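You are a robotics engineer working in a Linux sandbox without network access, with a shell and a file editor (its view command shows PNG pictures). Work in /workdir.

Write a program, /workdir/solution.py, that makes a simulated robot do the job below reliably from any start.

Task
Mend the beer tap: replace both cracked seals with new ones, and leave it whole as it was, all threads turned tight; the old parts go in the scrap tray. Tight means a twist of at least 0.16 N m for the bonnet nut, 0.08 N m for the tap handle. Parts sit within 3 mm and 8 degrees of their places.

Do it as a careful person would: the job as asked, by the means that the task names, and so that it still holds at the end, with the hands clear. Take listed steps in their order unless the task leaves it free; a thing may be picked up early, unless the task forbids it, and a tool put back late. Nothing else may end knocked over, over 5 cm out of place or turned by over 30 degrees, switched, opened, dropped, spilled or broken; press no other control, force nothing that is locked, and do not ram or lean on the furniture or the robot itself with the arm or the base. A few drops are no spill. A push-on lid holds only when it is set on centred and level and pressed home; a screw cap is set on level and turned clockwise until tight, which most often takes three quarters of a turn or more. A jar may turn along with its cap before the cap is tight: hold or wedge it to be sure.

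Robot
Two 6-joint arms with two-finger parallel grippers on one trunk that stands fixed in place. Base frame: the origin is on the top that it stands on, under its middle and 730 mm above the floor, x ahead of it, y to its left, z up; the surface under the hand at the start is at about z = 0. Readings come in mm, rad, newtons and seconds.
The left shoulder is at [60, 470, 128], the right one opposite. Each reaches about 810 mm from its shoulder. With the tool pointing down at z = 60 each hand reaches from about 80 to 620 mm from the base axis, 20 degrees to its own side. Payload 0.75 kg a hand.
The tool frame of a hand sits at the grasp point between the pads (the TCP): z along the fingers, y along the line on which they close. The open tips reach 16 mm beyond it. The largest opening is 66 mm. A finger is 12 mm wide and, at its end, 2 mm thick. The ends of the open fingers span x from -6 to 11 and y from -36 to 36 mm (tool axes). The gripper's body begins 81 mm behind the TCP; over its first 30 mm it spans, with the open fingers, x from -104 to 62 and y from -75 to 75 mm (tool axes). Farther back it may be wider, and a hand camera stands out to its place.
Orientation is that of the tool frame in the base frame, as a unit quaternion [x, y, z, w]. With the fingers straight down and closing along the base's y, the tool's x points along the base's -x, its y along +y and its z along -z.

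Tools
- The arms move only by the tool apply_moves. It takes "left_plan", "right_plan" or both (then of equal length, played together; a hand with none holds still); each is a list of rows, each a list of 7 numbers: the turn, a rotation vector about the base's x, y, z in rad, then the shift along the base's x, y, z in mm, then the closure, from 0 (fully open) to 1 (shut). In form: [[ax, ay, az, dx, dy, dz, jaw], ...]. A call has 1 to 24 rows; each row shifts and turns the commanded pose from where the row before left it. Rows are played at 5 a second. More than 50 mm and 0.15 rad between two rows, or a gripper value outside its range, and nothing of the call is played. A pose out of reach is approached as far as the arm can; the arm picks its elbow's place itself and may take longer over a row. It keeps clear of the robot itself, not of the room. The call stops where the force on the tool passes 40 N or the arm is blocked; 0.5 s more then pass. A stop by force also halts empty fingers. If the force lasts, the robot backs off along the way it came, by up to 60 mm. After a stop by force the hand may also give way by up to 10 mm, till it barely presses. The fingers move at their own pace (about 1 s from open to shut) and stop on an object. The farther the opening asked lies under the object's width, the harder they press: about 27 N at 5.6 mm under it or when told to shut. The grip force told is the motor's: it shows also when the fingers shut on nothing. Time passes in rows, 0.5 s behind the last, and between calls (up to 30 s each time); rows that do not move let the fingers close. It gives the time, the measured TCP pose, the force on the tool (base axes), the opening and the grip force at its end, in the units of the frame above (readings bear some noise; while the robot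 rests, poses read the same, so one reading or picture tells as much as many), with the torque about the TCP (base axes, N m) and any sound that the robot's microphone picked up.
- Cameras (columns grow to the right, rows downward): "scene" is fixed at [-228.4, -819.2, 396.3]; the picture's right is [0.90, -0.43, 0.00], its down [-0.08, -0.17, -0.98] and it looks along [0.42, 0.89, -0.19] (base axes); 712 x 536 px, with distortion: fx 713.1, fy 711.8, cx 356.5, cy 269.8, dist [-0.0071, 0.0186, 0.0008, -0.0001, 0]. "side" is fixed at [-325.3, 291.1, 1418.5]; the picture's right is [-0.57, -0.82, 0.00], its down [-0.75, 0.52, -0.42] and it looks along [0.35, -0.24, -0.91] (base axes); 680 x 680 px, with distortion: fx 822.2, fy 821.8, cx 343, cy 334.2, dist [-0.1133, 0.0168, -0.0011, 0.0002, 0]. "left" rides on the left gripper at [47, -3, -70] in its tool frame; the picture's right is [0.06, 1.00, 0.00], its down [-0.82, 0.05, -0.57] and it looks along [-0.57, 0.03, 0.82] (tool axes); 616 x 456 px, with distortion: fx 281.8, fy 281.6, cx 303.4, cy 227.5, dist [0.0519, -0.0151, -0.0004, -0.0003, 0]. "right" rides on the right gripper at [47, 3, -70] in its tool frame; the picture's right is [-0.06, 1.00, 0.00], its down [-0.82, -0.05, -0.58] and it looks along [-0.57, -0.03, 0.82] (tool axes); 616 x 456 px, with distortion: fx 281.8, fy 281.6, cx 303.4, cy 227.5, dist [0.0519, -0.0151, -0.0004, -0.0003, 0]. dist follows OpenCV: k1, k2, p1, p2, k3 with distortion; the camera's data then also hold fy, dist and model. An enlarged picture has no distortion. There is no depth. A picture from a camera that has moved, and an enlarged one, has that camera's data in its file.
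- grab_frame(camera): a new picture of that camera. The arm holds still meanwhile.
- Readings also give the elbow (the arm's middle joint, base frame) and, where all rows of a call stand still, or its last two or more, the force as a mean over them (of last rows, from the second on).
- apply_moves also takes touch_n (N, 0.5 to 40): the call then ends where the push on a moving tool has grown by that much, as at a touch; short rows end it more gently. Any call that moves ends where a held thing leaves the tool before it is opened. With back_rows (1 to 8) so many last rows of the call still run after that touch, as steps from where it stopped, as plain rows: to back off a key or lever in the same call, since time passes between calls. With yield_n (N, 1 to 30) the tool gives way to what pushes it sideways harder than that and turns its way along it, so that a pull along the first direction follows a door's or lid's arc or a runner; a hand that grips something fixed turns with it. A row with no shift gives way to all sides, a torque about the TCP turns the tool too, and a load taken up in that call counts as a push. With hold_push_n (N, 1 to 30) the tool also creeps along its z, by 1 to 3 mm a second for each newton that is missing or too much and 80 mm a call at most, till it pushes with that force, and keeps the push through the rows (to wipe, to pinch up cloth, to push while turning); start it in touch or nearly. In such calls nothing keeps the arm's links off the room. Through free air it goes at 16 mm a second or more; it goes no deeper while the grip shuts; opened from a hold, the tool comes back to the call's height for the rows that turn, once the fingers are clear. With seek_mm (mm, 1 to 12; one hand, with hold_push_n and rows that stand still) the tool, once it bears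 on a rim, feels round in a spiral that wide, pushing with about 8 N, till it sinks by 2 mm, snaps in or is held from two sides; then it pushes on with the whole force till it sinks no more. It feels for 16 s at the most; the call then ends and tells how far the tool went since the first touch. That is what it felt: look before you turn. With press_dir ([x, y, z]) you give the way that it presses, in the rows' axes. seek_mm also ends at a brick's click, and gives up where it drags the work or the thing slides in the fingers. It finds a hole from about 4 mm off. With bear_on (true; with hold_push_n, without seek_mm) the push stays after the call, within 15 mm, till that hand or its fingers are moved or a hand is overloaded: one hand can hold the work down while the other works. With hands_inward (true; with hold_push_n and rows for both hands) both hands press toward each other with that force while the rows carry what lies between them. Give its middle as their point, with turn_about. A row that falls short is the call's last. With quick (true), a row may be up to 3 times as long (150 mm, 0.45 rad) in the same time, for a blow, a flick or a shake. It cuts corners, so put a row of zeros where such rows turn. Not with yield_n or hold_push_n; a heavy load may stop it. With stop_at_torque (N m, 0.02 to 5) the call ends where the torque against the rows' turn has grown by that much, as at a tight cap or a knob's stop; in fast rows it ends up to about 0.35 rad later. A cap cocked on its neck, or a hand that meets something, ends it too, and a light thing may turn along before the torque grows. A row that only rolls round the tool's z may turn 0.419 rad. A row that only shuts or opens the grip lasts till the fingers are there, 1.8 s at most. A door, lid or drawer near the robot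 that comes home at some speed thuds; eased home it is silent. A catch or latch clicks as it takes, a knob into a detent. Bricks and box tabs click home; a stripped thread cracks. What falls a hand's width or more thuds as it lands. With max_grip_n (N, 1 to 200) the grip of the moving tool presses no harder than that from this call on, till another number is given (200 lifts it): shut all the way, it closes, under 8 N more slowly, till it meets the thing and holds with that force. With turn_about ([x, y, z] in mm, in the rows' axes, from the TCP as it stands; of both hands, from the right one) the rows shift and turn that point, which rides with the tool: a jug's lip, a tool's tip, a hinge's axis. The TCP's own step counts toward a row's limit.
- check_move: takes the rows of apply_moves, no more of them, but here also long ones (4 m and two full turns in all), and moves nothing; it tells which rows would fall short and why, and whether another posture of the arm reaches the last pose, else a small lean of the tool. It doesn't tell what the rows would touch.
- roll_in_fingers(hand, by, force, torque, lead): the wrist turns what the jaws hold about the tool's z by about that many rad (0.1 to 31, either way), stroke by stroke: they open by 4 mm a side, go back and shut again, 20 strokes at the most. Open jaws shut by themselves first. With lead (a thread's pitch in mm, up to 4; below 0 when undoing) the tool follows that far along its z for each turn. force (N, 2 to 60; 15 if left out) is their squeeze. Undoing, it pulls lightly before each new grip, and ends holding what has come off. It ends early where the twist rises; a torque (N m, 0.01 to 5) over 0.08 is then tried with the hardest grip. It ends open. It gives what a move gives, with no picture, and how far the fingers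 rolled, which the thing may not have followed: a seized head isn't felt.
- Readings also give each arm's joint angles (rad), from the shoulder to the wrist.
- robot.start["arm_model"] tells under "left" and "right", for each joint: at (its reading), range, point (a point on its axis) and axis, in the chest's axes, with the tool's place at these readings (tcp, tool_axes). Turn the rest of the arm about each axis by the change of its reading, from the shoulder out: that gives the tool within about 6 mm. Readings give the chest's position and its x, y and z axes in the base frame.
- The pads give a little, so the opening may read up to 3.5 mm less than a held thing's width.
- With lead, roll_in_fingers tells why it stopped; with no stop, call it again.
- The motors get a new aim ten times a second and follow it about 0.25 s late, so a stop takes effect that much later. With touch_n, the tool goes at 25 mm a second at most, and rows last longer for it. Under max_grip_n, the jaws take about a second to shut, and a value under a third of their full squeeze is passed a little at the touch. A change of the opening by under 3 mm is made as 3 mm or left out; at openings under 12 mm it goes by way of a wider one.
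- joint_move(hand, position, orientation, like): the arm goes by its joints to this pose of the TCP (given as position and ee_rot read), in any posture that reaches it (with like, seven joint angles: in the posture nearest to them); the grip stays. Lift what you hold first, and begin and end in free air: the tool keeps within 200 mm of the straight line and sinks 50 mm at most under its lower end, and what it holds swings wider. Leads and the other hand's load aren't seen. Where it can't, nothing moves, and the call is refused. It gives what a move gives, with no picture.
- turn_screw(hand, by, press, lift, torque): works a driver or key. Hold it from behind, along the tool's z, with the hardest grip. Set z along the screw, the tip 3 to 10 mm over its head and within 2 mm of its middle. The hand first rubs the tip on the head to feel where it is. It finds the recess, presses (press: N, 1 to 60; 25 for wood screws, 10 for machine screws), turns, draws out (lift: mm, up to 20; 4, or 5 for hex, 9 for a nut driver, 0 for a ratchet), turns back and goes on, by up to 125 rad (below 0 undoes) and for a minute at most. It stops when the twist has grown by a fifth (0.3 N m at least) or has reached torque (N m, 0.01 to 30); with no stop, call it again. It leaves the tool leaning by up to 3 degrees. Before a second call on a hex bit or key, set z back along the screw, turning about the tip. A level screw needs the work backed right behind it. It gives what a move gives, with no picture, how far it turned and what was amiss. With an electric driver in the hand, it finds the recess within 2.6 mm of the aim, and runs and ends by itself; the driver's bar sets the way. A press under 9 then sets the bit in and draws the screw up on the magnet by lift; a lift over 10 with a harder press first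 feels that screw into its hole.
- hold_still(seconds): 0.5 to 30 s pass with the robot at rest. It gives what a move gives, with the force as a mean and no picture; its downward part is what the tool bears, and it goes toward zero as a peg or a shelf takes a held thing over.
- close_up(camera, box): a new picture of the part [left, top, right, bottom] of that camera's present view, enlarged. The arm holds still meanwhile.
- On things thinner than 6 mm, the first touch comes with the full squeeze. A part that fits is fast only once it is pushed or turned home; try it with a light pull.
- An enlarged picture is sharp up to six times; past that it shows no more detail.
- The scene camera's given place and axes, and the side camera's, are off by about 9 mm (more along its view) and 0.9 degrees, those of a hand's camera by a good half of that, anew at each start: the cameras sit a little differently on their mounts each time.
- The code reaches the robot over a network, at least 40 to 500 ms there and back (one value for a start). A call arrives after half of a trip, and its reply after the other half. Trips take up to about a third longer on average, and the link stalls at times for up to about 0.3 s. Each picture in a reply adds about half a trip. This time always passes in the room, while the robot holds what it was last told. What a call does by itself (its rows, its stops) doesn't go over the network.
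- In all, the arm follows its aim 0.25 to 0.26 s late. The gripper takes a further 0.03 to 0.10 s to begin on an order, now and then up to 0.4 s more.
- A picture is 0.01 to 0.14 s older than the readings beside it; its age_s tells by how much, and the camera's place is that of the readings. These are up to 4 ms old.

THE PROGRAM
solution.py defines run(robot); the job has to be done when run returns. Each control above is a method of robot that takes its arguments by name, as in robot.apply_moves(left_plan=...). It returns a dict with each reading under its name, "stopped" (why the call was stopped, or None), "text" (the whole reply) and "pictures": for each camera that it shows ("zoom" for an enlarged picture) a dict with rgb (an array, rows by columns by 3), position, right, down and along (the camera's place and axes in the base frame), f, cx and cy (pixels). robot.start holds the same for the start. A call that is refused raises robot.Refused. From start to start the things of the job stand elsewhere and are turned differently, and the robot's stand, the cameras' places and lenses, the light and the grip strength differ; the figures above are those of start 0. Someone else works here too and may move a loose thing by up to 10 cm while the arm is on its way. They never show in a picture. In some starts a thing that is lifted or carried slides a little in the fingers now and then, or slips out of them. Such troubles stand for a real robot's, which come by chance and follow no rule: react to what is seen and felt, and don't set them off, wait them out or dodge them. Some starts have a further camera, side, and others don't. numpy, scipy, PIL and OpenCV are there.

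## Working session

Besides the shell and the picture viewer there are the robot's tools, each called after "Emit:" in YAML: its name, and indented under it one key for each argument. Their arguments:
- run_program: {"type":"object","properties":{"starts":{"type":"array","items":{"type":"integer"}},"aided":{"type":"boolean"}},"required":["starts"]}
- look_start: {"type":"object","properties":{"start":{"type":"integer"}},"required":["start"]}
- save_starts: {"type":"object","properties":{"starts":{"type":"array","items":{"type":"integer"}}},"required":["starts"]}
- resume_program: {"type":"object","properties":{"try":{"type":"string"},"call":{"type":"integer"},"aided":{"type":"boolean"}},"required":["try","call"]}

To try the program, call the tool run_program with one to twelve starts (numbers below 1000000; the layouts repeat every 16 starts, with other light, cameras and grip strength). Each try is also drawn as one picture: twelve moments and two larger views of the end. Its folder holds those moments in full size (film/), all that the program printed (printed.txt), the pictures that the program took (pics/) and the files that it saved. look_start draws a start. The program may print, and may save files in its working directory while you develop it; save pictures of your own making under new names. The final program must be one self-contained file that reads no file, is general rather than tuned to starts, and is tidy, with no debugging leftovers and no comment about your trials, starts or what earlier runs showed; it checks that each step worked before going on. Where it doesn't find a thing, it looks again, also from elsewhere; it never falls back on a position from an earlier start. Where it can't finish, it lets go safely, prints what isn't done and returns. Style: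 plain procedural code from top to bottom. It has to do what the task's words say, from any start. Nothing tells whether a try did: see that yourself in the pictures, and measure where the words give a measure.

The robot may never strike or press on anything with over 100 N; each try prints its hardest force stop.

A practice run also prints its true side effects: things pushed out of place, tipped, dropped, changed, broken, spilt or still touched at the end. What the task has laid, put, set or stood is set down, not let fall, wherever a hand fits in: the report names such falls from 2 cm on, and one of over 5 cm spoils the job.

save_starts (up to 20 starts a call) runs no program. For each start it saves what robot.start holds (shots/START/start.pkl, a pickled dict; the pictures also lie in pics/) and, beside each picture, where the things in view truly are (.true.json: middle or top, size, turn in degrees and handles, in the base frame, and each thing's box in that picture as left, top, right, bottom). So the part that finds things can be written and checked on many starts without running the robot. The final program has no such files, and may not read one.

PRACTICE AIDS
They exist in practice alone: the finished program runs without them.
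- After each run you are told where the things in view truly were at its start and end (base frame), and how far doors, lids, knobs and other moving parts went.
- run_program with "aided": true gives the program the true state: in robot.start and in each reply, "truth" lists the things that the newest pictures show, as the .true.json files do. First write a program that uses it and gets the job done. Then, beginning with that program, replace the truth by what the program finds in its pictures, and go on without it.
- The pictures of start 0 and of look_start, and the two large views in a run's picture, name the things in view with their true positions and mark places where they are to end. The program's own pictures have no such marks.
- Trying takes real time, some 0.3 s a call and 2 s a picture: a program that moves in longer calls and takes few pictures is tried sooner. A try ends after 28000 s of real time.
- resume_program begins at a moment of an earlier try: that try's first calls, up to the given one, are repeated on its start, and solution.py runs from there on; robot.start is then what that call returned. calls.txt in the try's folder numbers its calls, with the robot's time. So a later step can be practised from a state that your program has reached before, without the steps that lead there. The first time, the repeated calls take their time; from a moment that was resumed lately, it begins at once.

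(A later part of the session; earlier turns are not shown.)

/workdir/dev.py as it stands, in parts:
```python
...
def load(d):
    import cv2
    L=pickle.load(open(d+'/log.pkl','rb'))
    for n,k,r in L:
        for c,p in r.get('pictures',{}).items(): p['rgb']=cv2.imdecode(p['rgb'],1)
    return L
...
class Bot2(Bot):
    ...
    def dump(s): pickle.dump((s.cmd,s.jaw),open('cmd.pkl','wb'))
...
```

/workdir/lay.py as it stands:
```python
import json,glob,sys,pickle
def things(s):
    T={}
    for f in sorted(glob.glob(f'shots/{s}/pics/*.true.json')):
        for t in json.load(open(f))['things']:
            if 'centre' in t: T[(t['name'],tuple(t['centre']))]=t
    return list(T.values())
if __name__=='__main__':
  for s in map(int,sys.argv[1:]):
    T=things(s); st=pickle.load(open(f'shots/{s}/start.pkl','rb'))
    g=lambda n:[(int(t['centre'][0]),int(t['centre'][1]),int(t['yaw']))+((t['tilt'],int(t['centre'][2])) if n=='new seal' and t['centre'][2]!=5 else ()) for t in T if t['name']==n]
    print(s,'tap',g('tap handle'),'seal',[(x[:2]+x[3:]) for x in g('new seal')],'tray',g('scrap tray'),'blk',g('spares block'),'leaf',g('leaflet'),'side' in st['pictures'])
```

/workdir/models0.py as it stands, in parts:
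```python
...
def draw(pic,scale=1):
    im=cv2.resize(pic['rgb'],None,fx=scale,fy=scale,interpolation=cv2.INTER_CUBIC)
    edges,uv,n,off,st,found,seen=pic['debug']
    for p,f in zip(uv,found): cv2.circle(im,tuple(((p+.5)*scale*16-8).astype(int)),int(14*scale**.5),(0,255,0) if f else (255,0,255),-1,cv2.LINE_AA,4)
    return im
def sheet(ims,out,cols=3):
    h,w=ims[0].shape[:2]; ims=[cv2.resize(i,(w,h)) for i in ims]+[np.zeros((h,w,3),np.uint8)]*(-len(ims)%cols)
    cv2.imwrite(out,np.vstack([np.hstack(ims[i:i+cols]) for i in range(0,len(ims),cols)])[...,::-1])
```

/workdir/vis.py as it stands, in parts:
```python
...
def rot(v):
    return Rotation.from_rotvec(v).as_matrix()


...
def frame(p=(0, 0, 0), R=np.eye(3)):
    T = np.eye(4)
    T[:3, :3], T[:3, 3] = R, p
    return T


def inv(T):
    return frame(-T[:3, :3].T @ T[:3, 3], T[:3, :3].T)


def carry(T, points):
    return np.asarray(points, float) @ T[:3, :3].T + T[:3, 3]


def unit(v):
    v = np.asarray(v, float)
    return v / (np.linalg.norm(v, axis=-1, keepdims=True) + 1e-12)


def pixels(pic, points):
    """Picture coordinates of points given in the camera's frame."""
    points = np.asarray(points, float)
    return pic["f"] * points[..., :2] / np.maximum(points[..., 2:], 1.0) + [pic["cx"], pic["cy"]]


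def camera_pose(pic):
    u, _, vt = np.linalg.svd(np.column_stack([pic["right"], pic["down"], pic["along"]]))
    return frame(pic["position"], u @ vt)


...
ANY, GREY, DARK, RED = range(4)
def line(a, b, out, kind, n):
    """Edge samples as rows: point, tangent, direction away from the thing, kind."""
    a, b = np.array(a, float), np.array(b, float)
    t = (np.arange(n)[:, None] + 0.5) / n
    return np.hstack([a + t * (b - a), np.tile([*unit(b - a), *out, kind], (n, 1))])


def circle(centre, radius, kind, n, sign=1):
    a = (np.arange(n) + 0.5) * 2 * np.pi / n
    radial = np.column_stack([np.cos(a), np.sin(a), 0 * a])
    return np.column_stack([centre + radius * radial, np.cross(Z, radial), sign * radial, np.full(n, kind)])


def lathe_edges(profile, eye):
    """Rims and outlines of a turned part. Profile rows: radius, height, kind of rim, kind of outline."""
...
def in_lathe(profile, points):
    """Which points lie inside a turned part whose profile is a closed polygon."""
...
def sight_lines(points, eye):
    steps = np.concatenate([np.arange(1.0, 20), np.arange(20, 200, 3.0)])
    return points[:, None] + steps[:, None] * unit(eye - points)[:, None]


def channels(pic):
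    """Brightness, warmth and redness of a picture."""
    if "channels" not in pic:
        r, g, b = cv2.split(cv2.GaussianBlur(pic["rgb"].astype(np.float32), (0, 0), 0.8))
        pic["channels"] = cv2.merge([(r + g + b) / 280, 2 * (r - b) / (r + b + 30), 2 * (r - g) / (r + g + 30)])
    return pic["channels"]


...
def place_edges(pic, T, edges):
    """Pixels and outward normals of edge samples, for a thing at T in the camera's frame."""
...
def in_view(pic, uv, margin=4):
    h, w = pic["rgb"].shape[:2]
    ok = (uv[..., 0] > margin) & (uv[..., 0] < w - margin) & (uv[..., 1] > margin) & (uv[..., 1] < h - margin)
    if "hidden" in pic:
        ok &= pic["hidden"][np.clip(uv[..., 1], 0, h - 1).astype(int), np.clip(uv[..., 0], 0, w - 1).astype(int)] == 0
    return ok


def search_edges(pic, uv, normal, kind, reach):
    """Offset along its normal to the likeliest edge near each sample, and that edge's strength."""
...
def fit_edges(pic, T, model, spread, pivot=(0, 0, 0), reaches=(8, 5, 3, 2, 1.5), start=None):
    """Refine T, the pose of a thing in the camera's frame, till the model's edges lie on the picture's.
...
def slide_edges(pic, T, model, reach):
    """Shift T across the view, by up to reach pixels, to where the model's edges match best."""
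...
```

View /workdir/tmp/m.png

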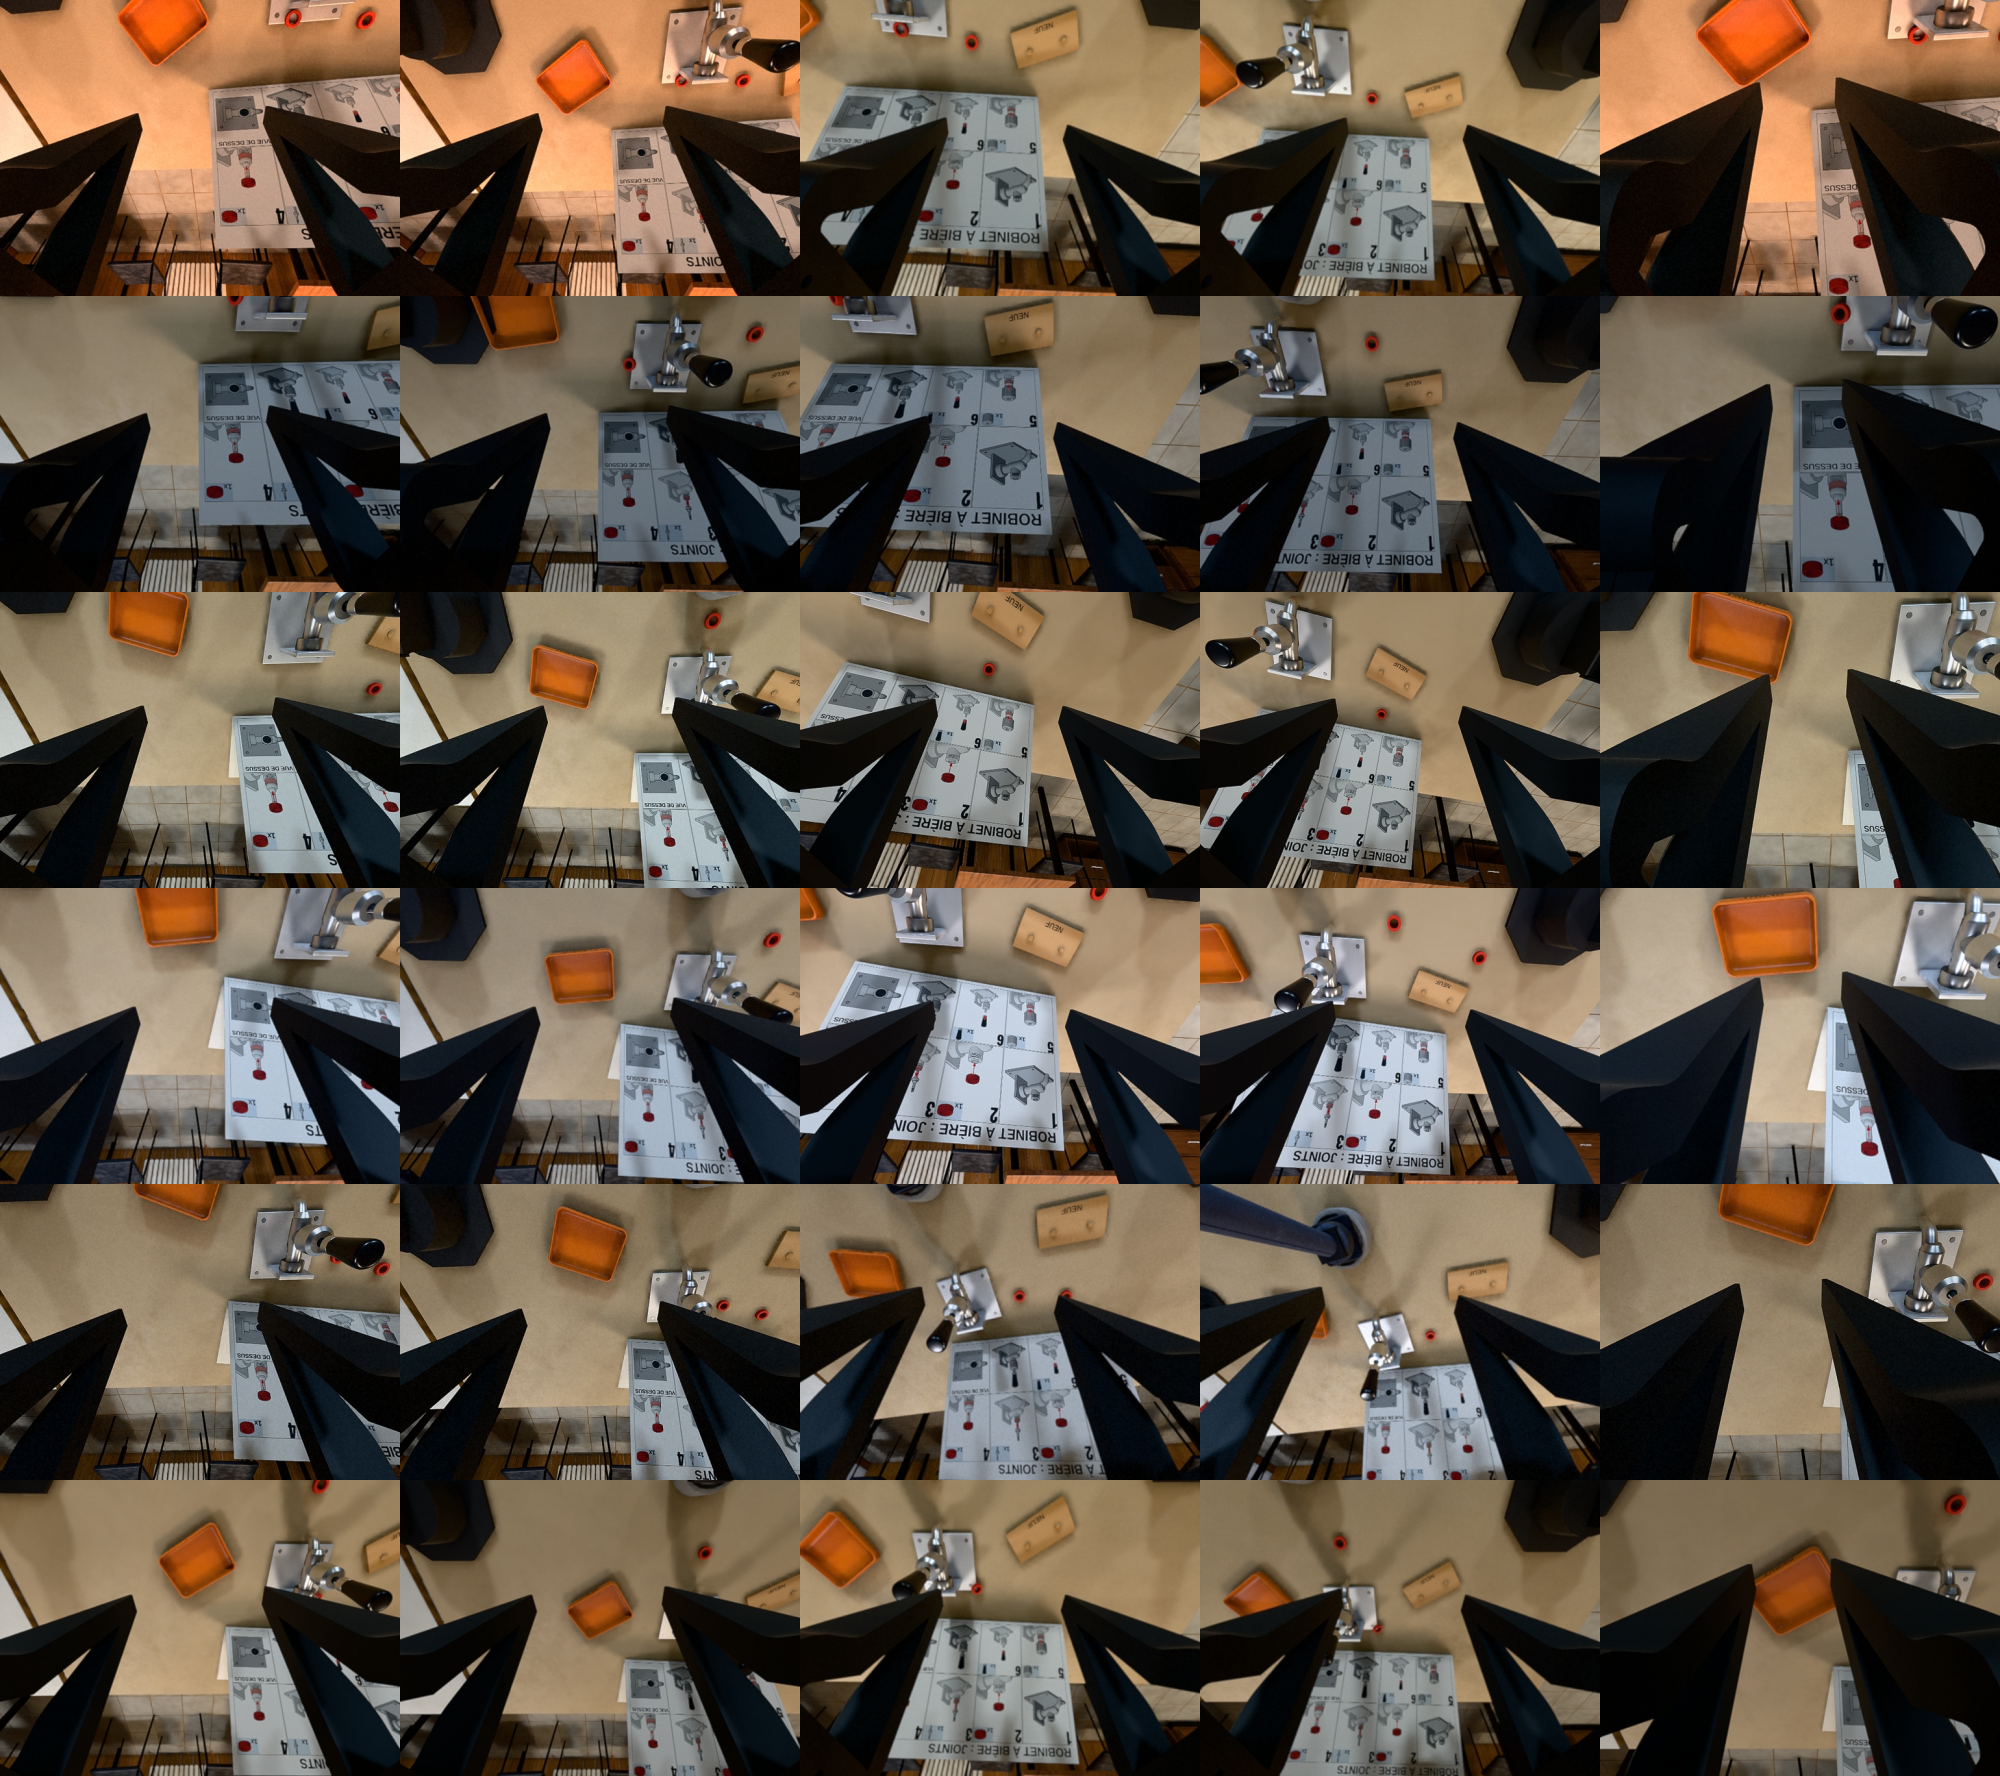

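```bash
cd /workdir; python3 -c "
import dev,numpy as np,pickle
from models0 import *
L=dev.load('runs/016_start21')
for i,(n,k,r) in enumerate(L):
    if n in('apply_moves','start') and i<40 and (i<2 or i>12):
        print(i,list(k)[:1],r['right_position'],r['left_position'],np.round(r['left_ee_rot'],2),r['left_wrist_force'],r['stopped'])
for s in range(32):
    r=pickle.load(open(f'shots/{s}/start.pkl','rb')); print(s,np.round(r['left_position']).astype(int),np.round(r['right_position']).astype(int),end=' | ' if s%3<2 else '\n')
"
```

```text
0 [] [271.8, -96.8, 314.6] [268.1, 108.2, 314.8] [ 0.    1.    0.01 -0.  ] [0.8, -1.0, -0.6] None
1 ['right_plan'] [230.6, -168.3, 334.4] [267.9, 108.1, 314.9] [ 0.    1.    0.01 -0.  ] [-1.3, 2.1, -2.5] None
13 ['right_plan'] [214.3, -12.2, 294.7] [268.2, 108.1, 314.9] [ 0.    1.    0.01 -0.  ] [-0.7, 0.7, -1.0] None
14 ['right_plan'] [215.9, -8.9, 248.6] [270.3, 109.2, 313.6] [-0.    1.    0.01 -0.  ] [1.9, -2.7, 1.4] None
15 ['right_plan'] [217.3, -11.7, 248.6] [269.6, 107.8, 313.9] [ 0.    1.    0.01 -0.  ] [2.9, -5.9, 5.2] None
17 ['right_plan'] [240.6, -20.6, 247.9] [264.7, 107.3, 314.4] [ 0.02  1.    0.01 -0.01] [1.7, -3.8, 6.8] None
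19 ['right_plan'] [248.6, -24.6, 247.9] [256.4, 105.7, 318.1] [ 0.04  1.    0.   -0.01] [-3.4, 0.7, 7.5] None
21 ['right_plan'] [254.3, -29.8, 251.6] [251.8, 104.1, 321.0] [ 0.04  1.    0.   -0.01] [-9.4, 3.3, 4.7] None
23 ['right_plan'] [273.7, -35.9, 250.5] [222.1, 90.2, 321.7] [ 0.1   1.   -0.   -0.02] [-18.3, -0.3, 3.0] None
25 ['right_plan'] [270.5, -31.2, 241.0] [208.5, 80.4, 315.6] [ 0.13  0.99 -0.   -0.02] [-0.3, 4.9, -7.9] stopped in row 3 (right hand): the arm was blocked (hand on the other arm); the commanded pose is now the measured one
27 ['right_plan'] [279.2, -34.9, 242.1] [181.0, 70.0, 317.3] [ 0.18  0.98 -0.02 -0.03] [-3.4, 9.4, -7.3] stopped in row 4 (right hand): the arm was blocked; the commanded pose is now the measured one
29 ['right_plan'] [277.9, -35.4, 244.2] [180.9, 69.2, 317.6] [ 0.18  0.98 -0.02 -0.03] [-2.8, 8.4, -4.9] None
31 ['right_plan'] [269.8, -30.6, 253.3] [181.0, 69.1, 317.7] [ 0.18  0.98 -0.02 -0.03] [-2.2, 7.7, -4.6] None
32 ['right_plan'] [246.7, -376.5, 286.8] [181.0, 68.9, 317.8] [ 0.18  0.98 -0.02 -0.03] [-2.5, 7.3, -3.9] None
33 ['left_plan'] [246.2, -376.9, 286.6] [143.9, 128.0, 335.9] [ 0.18  0.98 -0.02 -0.02] [4.6, -14.0, 10.1] None
35 ['left_plan'] [246.0, -377.3, 286.5] [32.8, 126.7, 336.7] [ 0.18  0.98 -0.02 -0.02] [-0.3, -8.8, 7.7] None
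37 ['left_plan'] [245.8, -377.4, 286.4] [32.9, 126.8, 336.8] [ 0.18  0.98 -0.02 -0.02] [-0.7, -7.0, 3.3] None
39 ['left_plan'] [245.7, -377.6, 286.3] [32.9, 126.9, 336.9] [ 0.18  0.98 -0.02 -0.02] [-0.5, -5.4, 1.6] None
0 [301 470 325] [ 287 -305  316] | 1 [278  76 314] [ 298 -190  315] | 2 [301 470 325] [ 344 -333  316]
3 [278  78 314] [ 309 -172  315] | 4 [274  90 315] [ 302 -184  315] | 5 [262 123 315] [279 -76 315]
6 [276  86 315] [ 255 -136  315] | 7 [304 181 316] [280 -71 314] | 8 [310 171 315] [ 301 -470  325]
9 [283  62 314] [ 288 -205  316] | 10 [308 174 315] [273 -94 315] | 11 [295 195 316] [281 -68 314]
12 [326 390 316] [ 301 -470  325] | 13 [280 216 315] [ 300 -469  325] | 14 [301 471 325] [ 290 -203  316]
15 [294 196 316] [ 301 -470  325] | 16 [301 470 325] [ 314 -381  316] | 17 [301 470 325] [ 295 -194  315]
18 [301 470 325] [ 295 -194  316] | 19 [269 105 315] [ 259 -128  315] | 20 [301 470 345] [ 294 -197  347]
21 [268 108 315] [272 -97 315] | 22 [301 470 325] [ 298 -190  316] | 23 [300 188 316] [278 -79 314]
24 [293 199 316] [ 301 -470  325] | 25 [301 470 325] [ 294 -197  316] | 26 [262 122 315] [272 -98 315]
27 [304 180 315] [281 -70 314] | 28 [292 301 358] [ 301 -470  325] | 29 [295 196 345] [280 -73 314]
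30 [281  65 314] [ 289 -205  316] | 31 [276 222 316] [ 301 -470  325] | 
```

```bash
cd /workdir
cat > models1.py <<'E'
from vis import *
from models0 import draw,sheet
N=None
P=dict(px0=-35,px1=85,py=60,pz=7.5,sx0=-23,sx1=73,sy=48,sz=8.5,sr=4,bx0=55,bx1=63,by=30,bz=86,
  nr=19,nb=83,nc=118.5,ntz=123,nt=14,nh=5.7, hf=10.25,hb=140,hfz=152,hr0=10.2,hr=14.5,hz=203,hr2=14.4,hz2=205.5,hr3=13,hz3=208.5,
  zb=56,r1=22,xa=37,r2=14,x2=20,x3=14,r3=16,x4=-27,x5=-40,r5=8,kr=13.5,kl=12.5)
def nut(p): return [(p['nr'],p['nb'],ANY,ANY),(p['nr'],p['nc'],ANY,N),(p['nt'],p['ntz'],ANY,N),(p['nh'],p['ntz'],ANY,N),(p['nh'],p['nb'],N,N)]
def handle(p): return [(0,p['hb'],N,N),(p['hf'],p['hb'],ANY,ANY),(p['hf'],p['hfz'],N,N),(p['hr0'],p['hfz']+.01,N,DARK),(p['hr'],p['hz'],N,DARK),(p['hr2'],p['hz2'],N,DARK),(p['hr3'],p['hz3'],N,N),(10,210,N,N),(0,210,N,N)]
def body(p): return [(0,-55,N,N),(p['r1'],-55,N,N),(p['r1'],-53,N,ANY),(p['r1'],-p['xa'],N,N),(p['r2'],-p['xa'],N,ANY),(p['r2'],-p['x2'],N,N),(p['r3'],-p['x3'],N,ANY),(p['r3'],-p['x4'],N,ANY),(p['r5'],-p['x5'],N,N),(0,-p['x5'],N,N)]
def base_edges(p):
    x0,x1,y,z=p['px0'],p['px1'],p['py'],p['pz']
    E=[line((x0,-y,z),(x1,-y,z),-Y,GREY,30),line((x0,y,z),(x1,y,z),Y,GREY,30),line((x0,-y,z),(x0,y,z),-X,GREY,30),line((x1,-y,z),(x1,y,z),X,GREY,30)]
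    for x in (p['sx0'],p['sx1']):
        for s in (-1,1): E.append(circle(np.array([x,s*p['sy'],p['sz']]),p['sr'],ANY,12))
    x0,x1,y,z=p['bx0'],p['bx1'],p['by'],p['bz']
    E+=[line((x1,-y+2,z),(x1,y-2,z),X,ANY,24),line((x0,-y+2,z),(x0,y-2,z),-X,ANY,24)]
    for s in (-1,1): E.append(line((x0+1,s*y,z),(x1-1,s*y,z),s*Y,ANY,4))
    return np.vstack(E)
def in_base(p,Q):
    x,y,z=np.moveaxis(Q,-1,0)
    return ((x>p['bx0']+.5)&(x<p['bx1']-.5)&(abs(y)<p['by'])&(z<p['bz']-.5))|((x>-66)&(x<-38)&(abs(y)<9)&(z<66)&(z>15))
def moved(T,E): return np.hstack([carry(T,E[:,:3]),E[:,3:6]@T[:3,:3].T,E[:,6:9]@T[:3,:3].T,E[:,9:]])
I4=np.eye(4)
def stack(p,stage):
    S=[(body(p),frame([0,0,p['zb']],rot(-np.pi/2*Y)))]
    if stage in('handle','nut'): S+=[(nut(p),I4),([(0,55,N,N),(12.5,55,N,N),(12.5,90,N,N),(4,90,N,N),(4,148,N,N),(0,148,N,N)],I4)]
    if stage=='handle': S.append((handle(p),I4))
    return S
def tap_all(p,stage,eye):
    return np.vstack([base_edges(p)]+[moved(T,lathe_edges(s,carry(inv(T),eye))) for s,T in stack(p,stage) if any(r[2] is not N or r[3] is not N for r in s)])
def tap_visible(p,stage,eye,E):
    Q=sight_lines(E[:,:3]+0.3*E[:,6:9],eye); hid=in_base(p,Q)
    for s,T in stack(p,stage): hid|=in_lathe(s,carry(inv(T),Q))
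    return ~hid.any(1)
def tap_model(p,stage):
    def f(eye):
        E=tap_all(p,stage,eye); return E[tap_visible(p,stage,eye,E)]
    return f
def bundle(views,p,free,allf,visf,reach,prior=None):
    """views: dicts with pic,T,stage. one association + 3 GN steps"""
    A=[]
    for v in views:
        eye=inv(v['T'])[:3,3]; E=allf(p,v,eye); uv,n=place_edges(v['pic'],v['T'],E)
        ok=visf(p,v,eye,E)&in_view(v['pic'],uv); idx=np.flatnonzero(ok)
        off,st=search_edges(v['pic'],uv[ok],n[ok],E[ok,9],reach)
        A.append((idx,uv[ok]+off[:,None]*n[ok],n[ok],np.clip((st-.03)/.12,0,1),len(E),st,eye))
    nf=len(free); H=np.zeros((nf,nf)); g=np.zeros(nf); keep=[]; errs=[]
    for v,(idx,tg,n,tr,cnt,st,eye) in zip(views,A):
        def res(p,T):
            E=allf(p,v,eye)
            if len(E)!=cnt: return None
            return np.sum((tg-pixels(v['pic'],carry(T,E[idx,:3])))*n,1)
        r=res(p,v['T']); w=tr/(1+(r/(.4*reach+.2))**2)**2
        def dp(k):
            for e in(1e-3,-1e-3):
                q=res({**p,k:p[k]+e},v['T'])
                if q is not None: return (r-q)/e
        Jp=np.array([dp(k) for k in free]).T
        E=allf(p,v,eye)[idx]; cam=carry(v['T'],E[:,:3])
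        pull=v['pic']["f"]/cam[:,2:]*np.column_stack([n,-np.sum(n*cam[:,:2],1)/cam[:,2]])@v['T'][:3,:3]
        Jt=np.hstack([np.cross(E[:,:3],pull),pull])
        Htt=np.linalg.inv(Jt.T@(w[:,None]*Jt)+np.diag([1e2]*3+[1e-2]*3)); Htp=Jt.T@(w[:,None]*Jp); gt=Jt.T@(w*r)
        H+=Jp.T@(w[:,None]*Jp)-Htp.T@Htt@Htp; g+=Jp.T@(w*r)-Htp.T@Htt@gt; keep.append((Htt,Htp,gt))
        v['pic']['debug']=(E,pixels(v['pic'],cam),n,r,st,(abs(r)<1.5)&(st>.06),None); v['q']=np.mean((abs(r)<1.5)&(st>.06)); v['idx']=idx; v['res']=r; v['st']=st
    d=np.linalg.solve(H+np.eye(nf)*(prior or .5),g)
    for v,(Htt,Htp,gt) in zip(views,keep):
        s=Htt@(gt-Htp@d); v['T']=v['T']@frame(s[3:],rot(s[:3]))
    for k,x in zip(free,d): p[k]+=x
    return np.mean([v['q'] for v in views])
E
cat > cal_data.py <<'E'
from models1 import *
import dev,pickle
from lay import things
def sweeps():
    V=[]
    for s in (1,16,12,10,14,25):
        L=dev.load(f'runs/016_start{s}'); tap=[t for t in things(s%16) if t['name']=='tap handle'][0]['centre']
        for n,k,r in L:
            if n in('apply_moves','start'): last=r
            if n=='close_up' and k['box']==[110,0,510,296]:
                h=k['camera']; V.append(dict(pic=r['pictures']['zoom'],s=s,h=h,stage='handle',W=frame([*tap[:2],0]),read=frame(last[h+'_position'],Rotation.from_quat(last[h+'_ee_rot']).as_matrix()),gap=last[h+'_finger_gap'],q7=last[h+'_joint angles']))
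    for d,ids,st in(('005',(18,21,25,28,31,35,38,42,45,48,52,55),'handle'),('010',(19,22),'nut')):
        L=dev.load(f'runs/{d}_start14')
        for i,(n,k,r) in enumerate(L):
            if n in('apply_moves','start'): last=r
            if n=='close_up' and k['camera']=='right' and (i in ids or d=='005' and i>13):
                h='right'; V.append(dict(pic=r['pictures']['zoom'],s=14,h='r'+d,stage=st,W=frame([175,-50,0]),read=frame(last[h+'_position'],Rotation.from_quat(last[h+'_ee_rot']).as_matrix()),gap=last[h+'_finger_gap'],q7=last[h+'_joint angles']))
    return V
if __name__=='__main__':
    V=sweeps()
    for v in V:
        z=v['pic']; m=tap_model(P,v['stage']); T1=slide_edges(z,inv(camera_pose(z))@v['W'],m,60*z['f']/500)
        v['T'],v['q'],n=fit_edges(z,T1,m,[.06]*3+[15]*3,pivot=(0,0,100),reaches=(16,10,6,4,3,2)); z.pop('channels')
    print(np.round([v['q'] for v in V],2)); pickle.dump(V,open('tmp/V.pkl','wb'))
    sheet([draw(v['pic']) for v in V[::8]][:12],'tmp/m.png',3)
E
time python3 cal_data.py
```

```text
[0.79 0.79 0.81 0.83 0.79 0.73 0.73 0.83 0.79 0.81 0.81 0.78 0.78 0.69 0.77 0.82 0.76 0.8  0.8  0.76 0.76 0.73 0.77 0.83 0.74 0.82 0.82 0.83 0.78 0.78 0.76
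 0.8  0.79 0.81 0.84 0.85 0.74 0.85 0.29 0.84 0.78 0.81 0.79 0.79 0.8  0.8  0.82 0.82 0.74 0.76 0.77 0.79 0.77 0.73 0.73 0.8  0.78 0.77 0.75 0.79 0.75 0.78
 0.76 0.81 0.79 0.81 0.8  0.83 0.81 0.8  0.37 0.82 0.52 0.47 0.77 0.78 0.71 0.77 0.41 0.5  0.7  0.8  0.74 0.78 0.77 0.78 0.36 0.74 0.89 0.79 0.74 0.71 0.42
 0.75 0.8  0.82 0.74 0.6  0.64 0.57 0.77 0.64]
real	0m12.246s
user	0m12.312s
sys	0m0.544s
```

View /workdir/tmp/m.png

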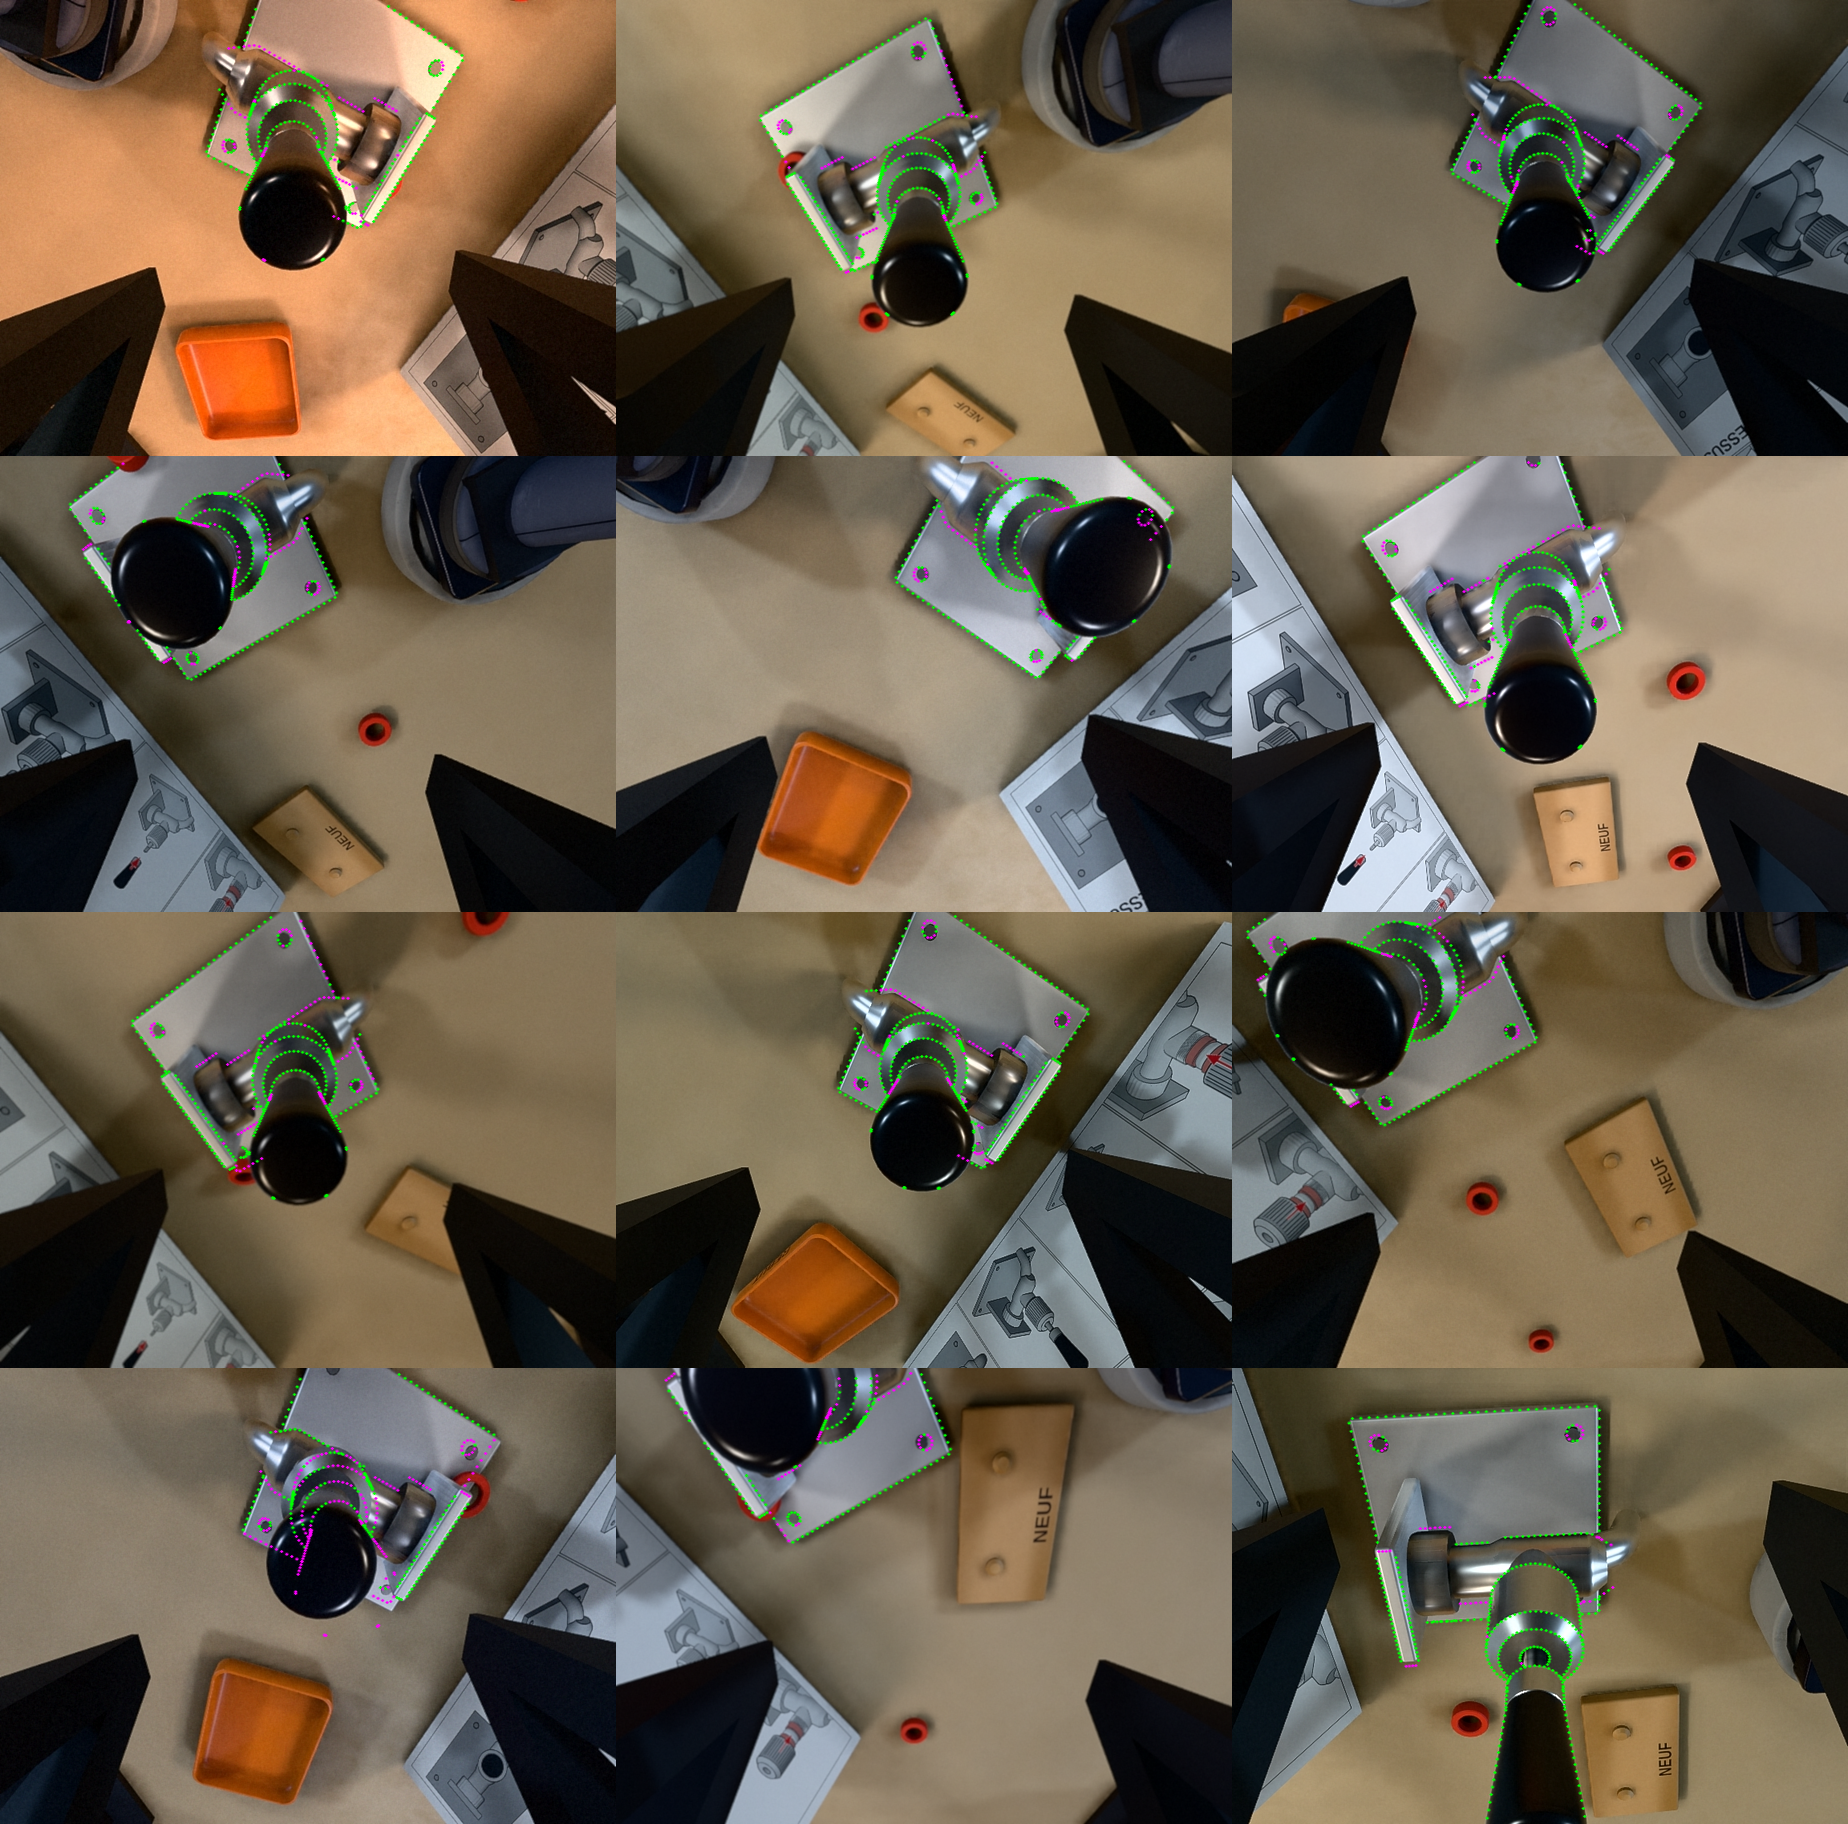

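```bash
cd /workdir; sed -i 's/np.arange(20, 200, 3.0)/np.arange(20, 250, 3.0)/' vis.py; cat > cal_tap.py <<'E'
from models1 import *
import pickle
V=[v for v in pickle.load(open('tmp/V.pkl','rb')) if v['q']>.56]
p=dict(P); free=[k for k in p if k not in('nr','nb','ntz','hfz','hz','hz2','hz3','kr','kl','xa')]
allf=lambda p,v,eye:tap_all(p,v['stage'],eye); visf=lambda p,v,eye,E:tap_visible(p,v['stage'],eye,E)
for reach in (6,5,4,4,3,3,2,2,2,1.5,1.5,1.5):
    q=bundle(V,p,free,allf,visf,reach); print(reach,round(q,3))
print({k:round(float(x),2) for k,x in p.items()})
sheet([draw(v['pic']) for v in V[-6:]],'tmp/m.png',3)
for v in V: v['pic'].pop('channels')
pickle.dump((p,V),open('tmp/V2.pkl','wb'))
E
time python3 cal_tap.py
```

```text
6 0.743
5 0.862
4 0.901
4 0.906
3 0.919
3 0.921
2 0.927
2 0.926
2 0.925
1.5 0.928
1.5 0.927
1.5 0.926
{'px0': -35.98, 'px1': 85.81, 'py': 60.29, 'pz': 4.36, 'sx0': -22.21, 'sx1': 72.34, 'sy': 47.26, 'sz': 5.75, 'sr': 3.83, 'bx0': 56.24, 'bx1': 63.59, 'by': 29.27, 'bz': 82.13, 'nr': 19.0, 'nb': 83.0, 'nc': 117.84, 'ntz': 123.0, 'nt': 13.93, 'nh': 5.68, 'hf': 10.53, 'hb': 140.3, 'hfz': 152.0, 'hr0': 9.94, 'hr': 14.45, 'hz': 203.0, 'hr2': 14.22, 'hz2': 205.5, 'hr3': 13.43, 'hz3': 208.5, 'zb': 52.67, 'r1': 19.82, 'xa': 37.0, 'r2': 12.45, 'x2': 20.0, 'x3': 14.0, 'r3': 15.03, 'x4': -25.82, 'x5': -38.98, 'r5': 6.06, 'kr': 13.5, 'kl': 12.5}
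real	0m51.708s
user	0m51.554s
sys	0m0.319s
```

View /workdir/tmp/m.png

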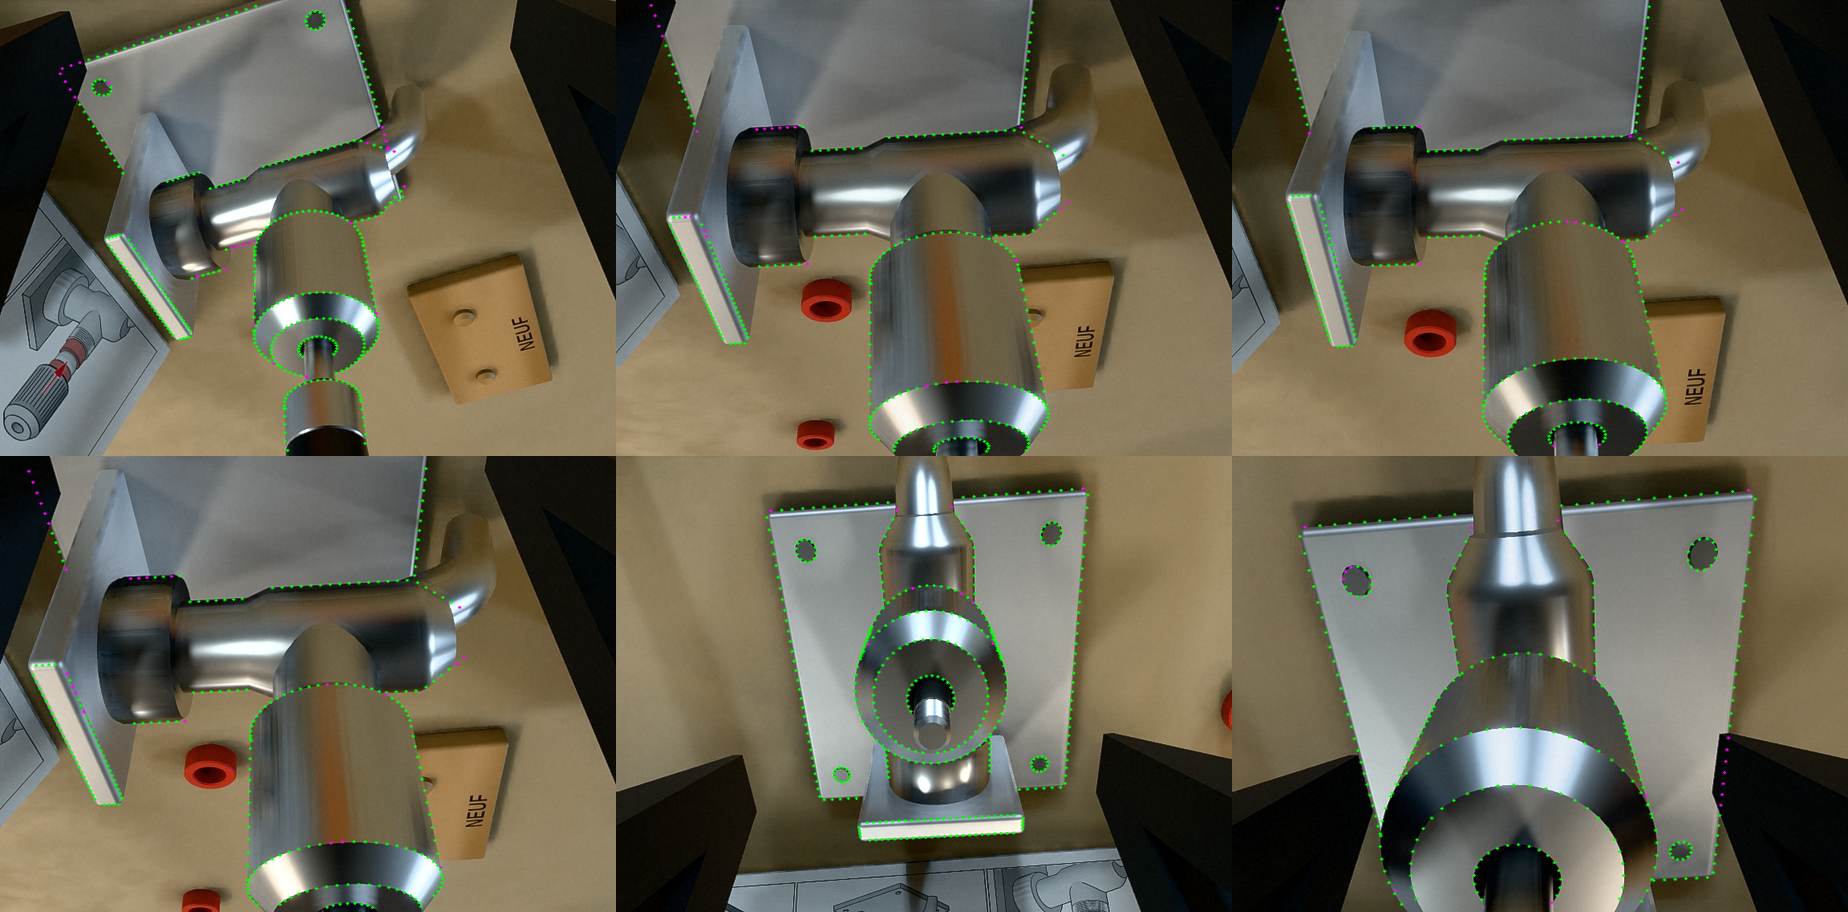

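```bash
cd /workdir; cat > t_scale.py <<'E'
from models1 import *
import pickle
from lay import things
p,V=pickle.load(open('tmp/V2.pkl','rb'))
for s in (1,16,12,10,14,25):
    for t in things(s%16):
        if t['name']!='new seal' or t['centre'][2]!=5: continue
        A=np.zeros((3,3));b=np.zeros(3);n=0
        for v in V:
            if v['s']!=s or v['q']<.85: continue
            c=np.array(t['centre'])-v['W'][:3,3]; pic=v['pic']; cam=carry(v['T'],c); uv=pixels(pic,cam)
            r=pic['f']*14/cam[2]
            if not in_view(pic,uv,r+12): continue
            ch=channels(pic)[...,2]; m=(ch>.85).astype(np.uint8)
            cs,_=cv2.findContours(m,cv2.RETR_EXTERNAL,cv2.CHAIN_APPROX_NONE)
            for k in cs:
                if len(k)<20: continue
                e=cv2.fitEllipse(k)
                if np.hypot(*(np.array(e[0])-uv))<25 and cv2.contourArea(k)>.96*np.pi*e[1][0]*e[1][1]/4 and e[1][0]>1.5*r:
                    C=inv(v['T']); d=C[:3,:3]@unit([e[0][0]-pic['cx'],e[0][1]-pic['cy'],pic['f']]); Q=np.eye(3)-np.outer(d,d); A+=Q;b+=Q@C[:3,3];n+=1
        if n>2:
            x=np.linalg.solve(A,b); print(s,n,c,x.round(1),np.hypot(*x[:2])/np.hypot(*c[:2]))
E
python3 t_scale.py
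```

```text
1 10 [ 90. 105.   5.] [ 91.4 106.7   0.3] 1.0156766903297256
16 10 [-20. 162.   5.] [-20.1 164.    0.9] 1.0124402368036896
12 8 [-64. 114.   5.] [-64.8 115.2   1.6] 1.0111556690705508
10 3 [-130.   -1.    5.] [-130.9   -1.3    2.8] 1.0070249415441743
14 16 [ 52. 142.   5.] [ 52.5 143.9   1.4] 1.013006493936515
```

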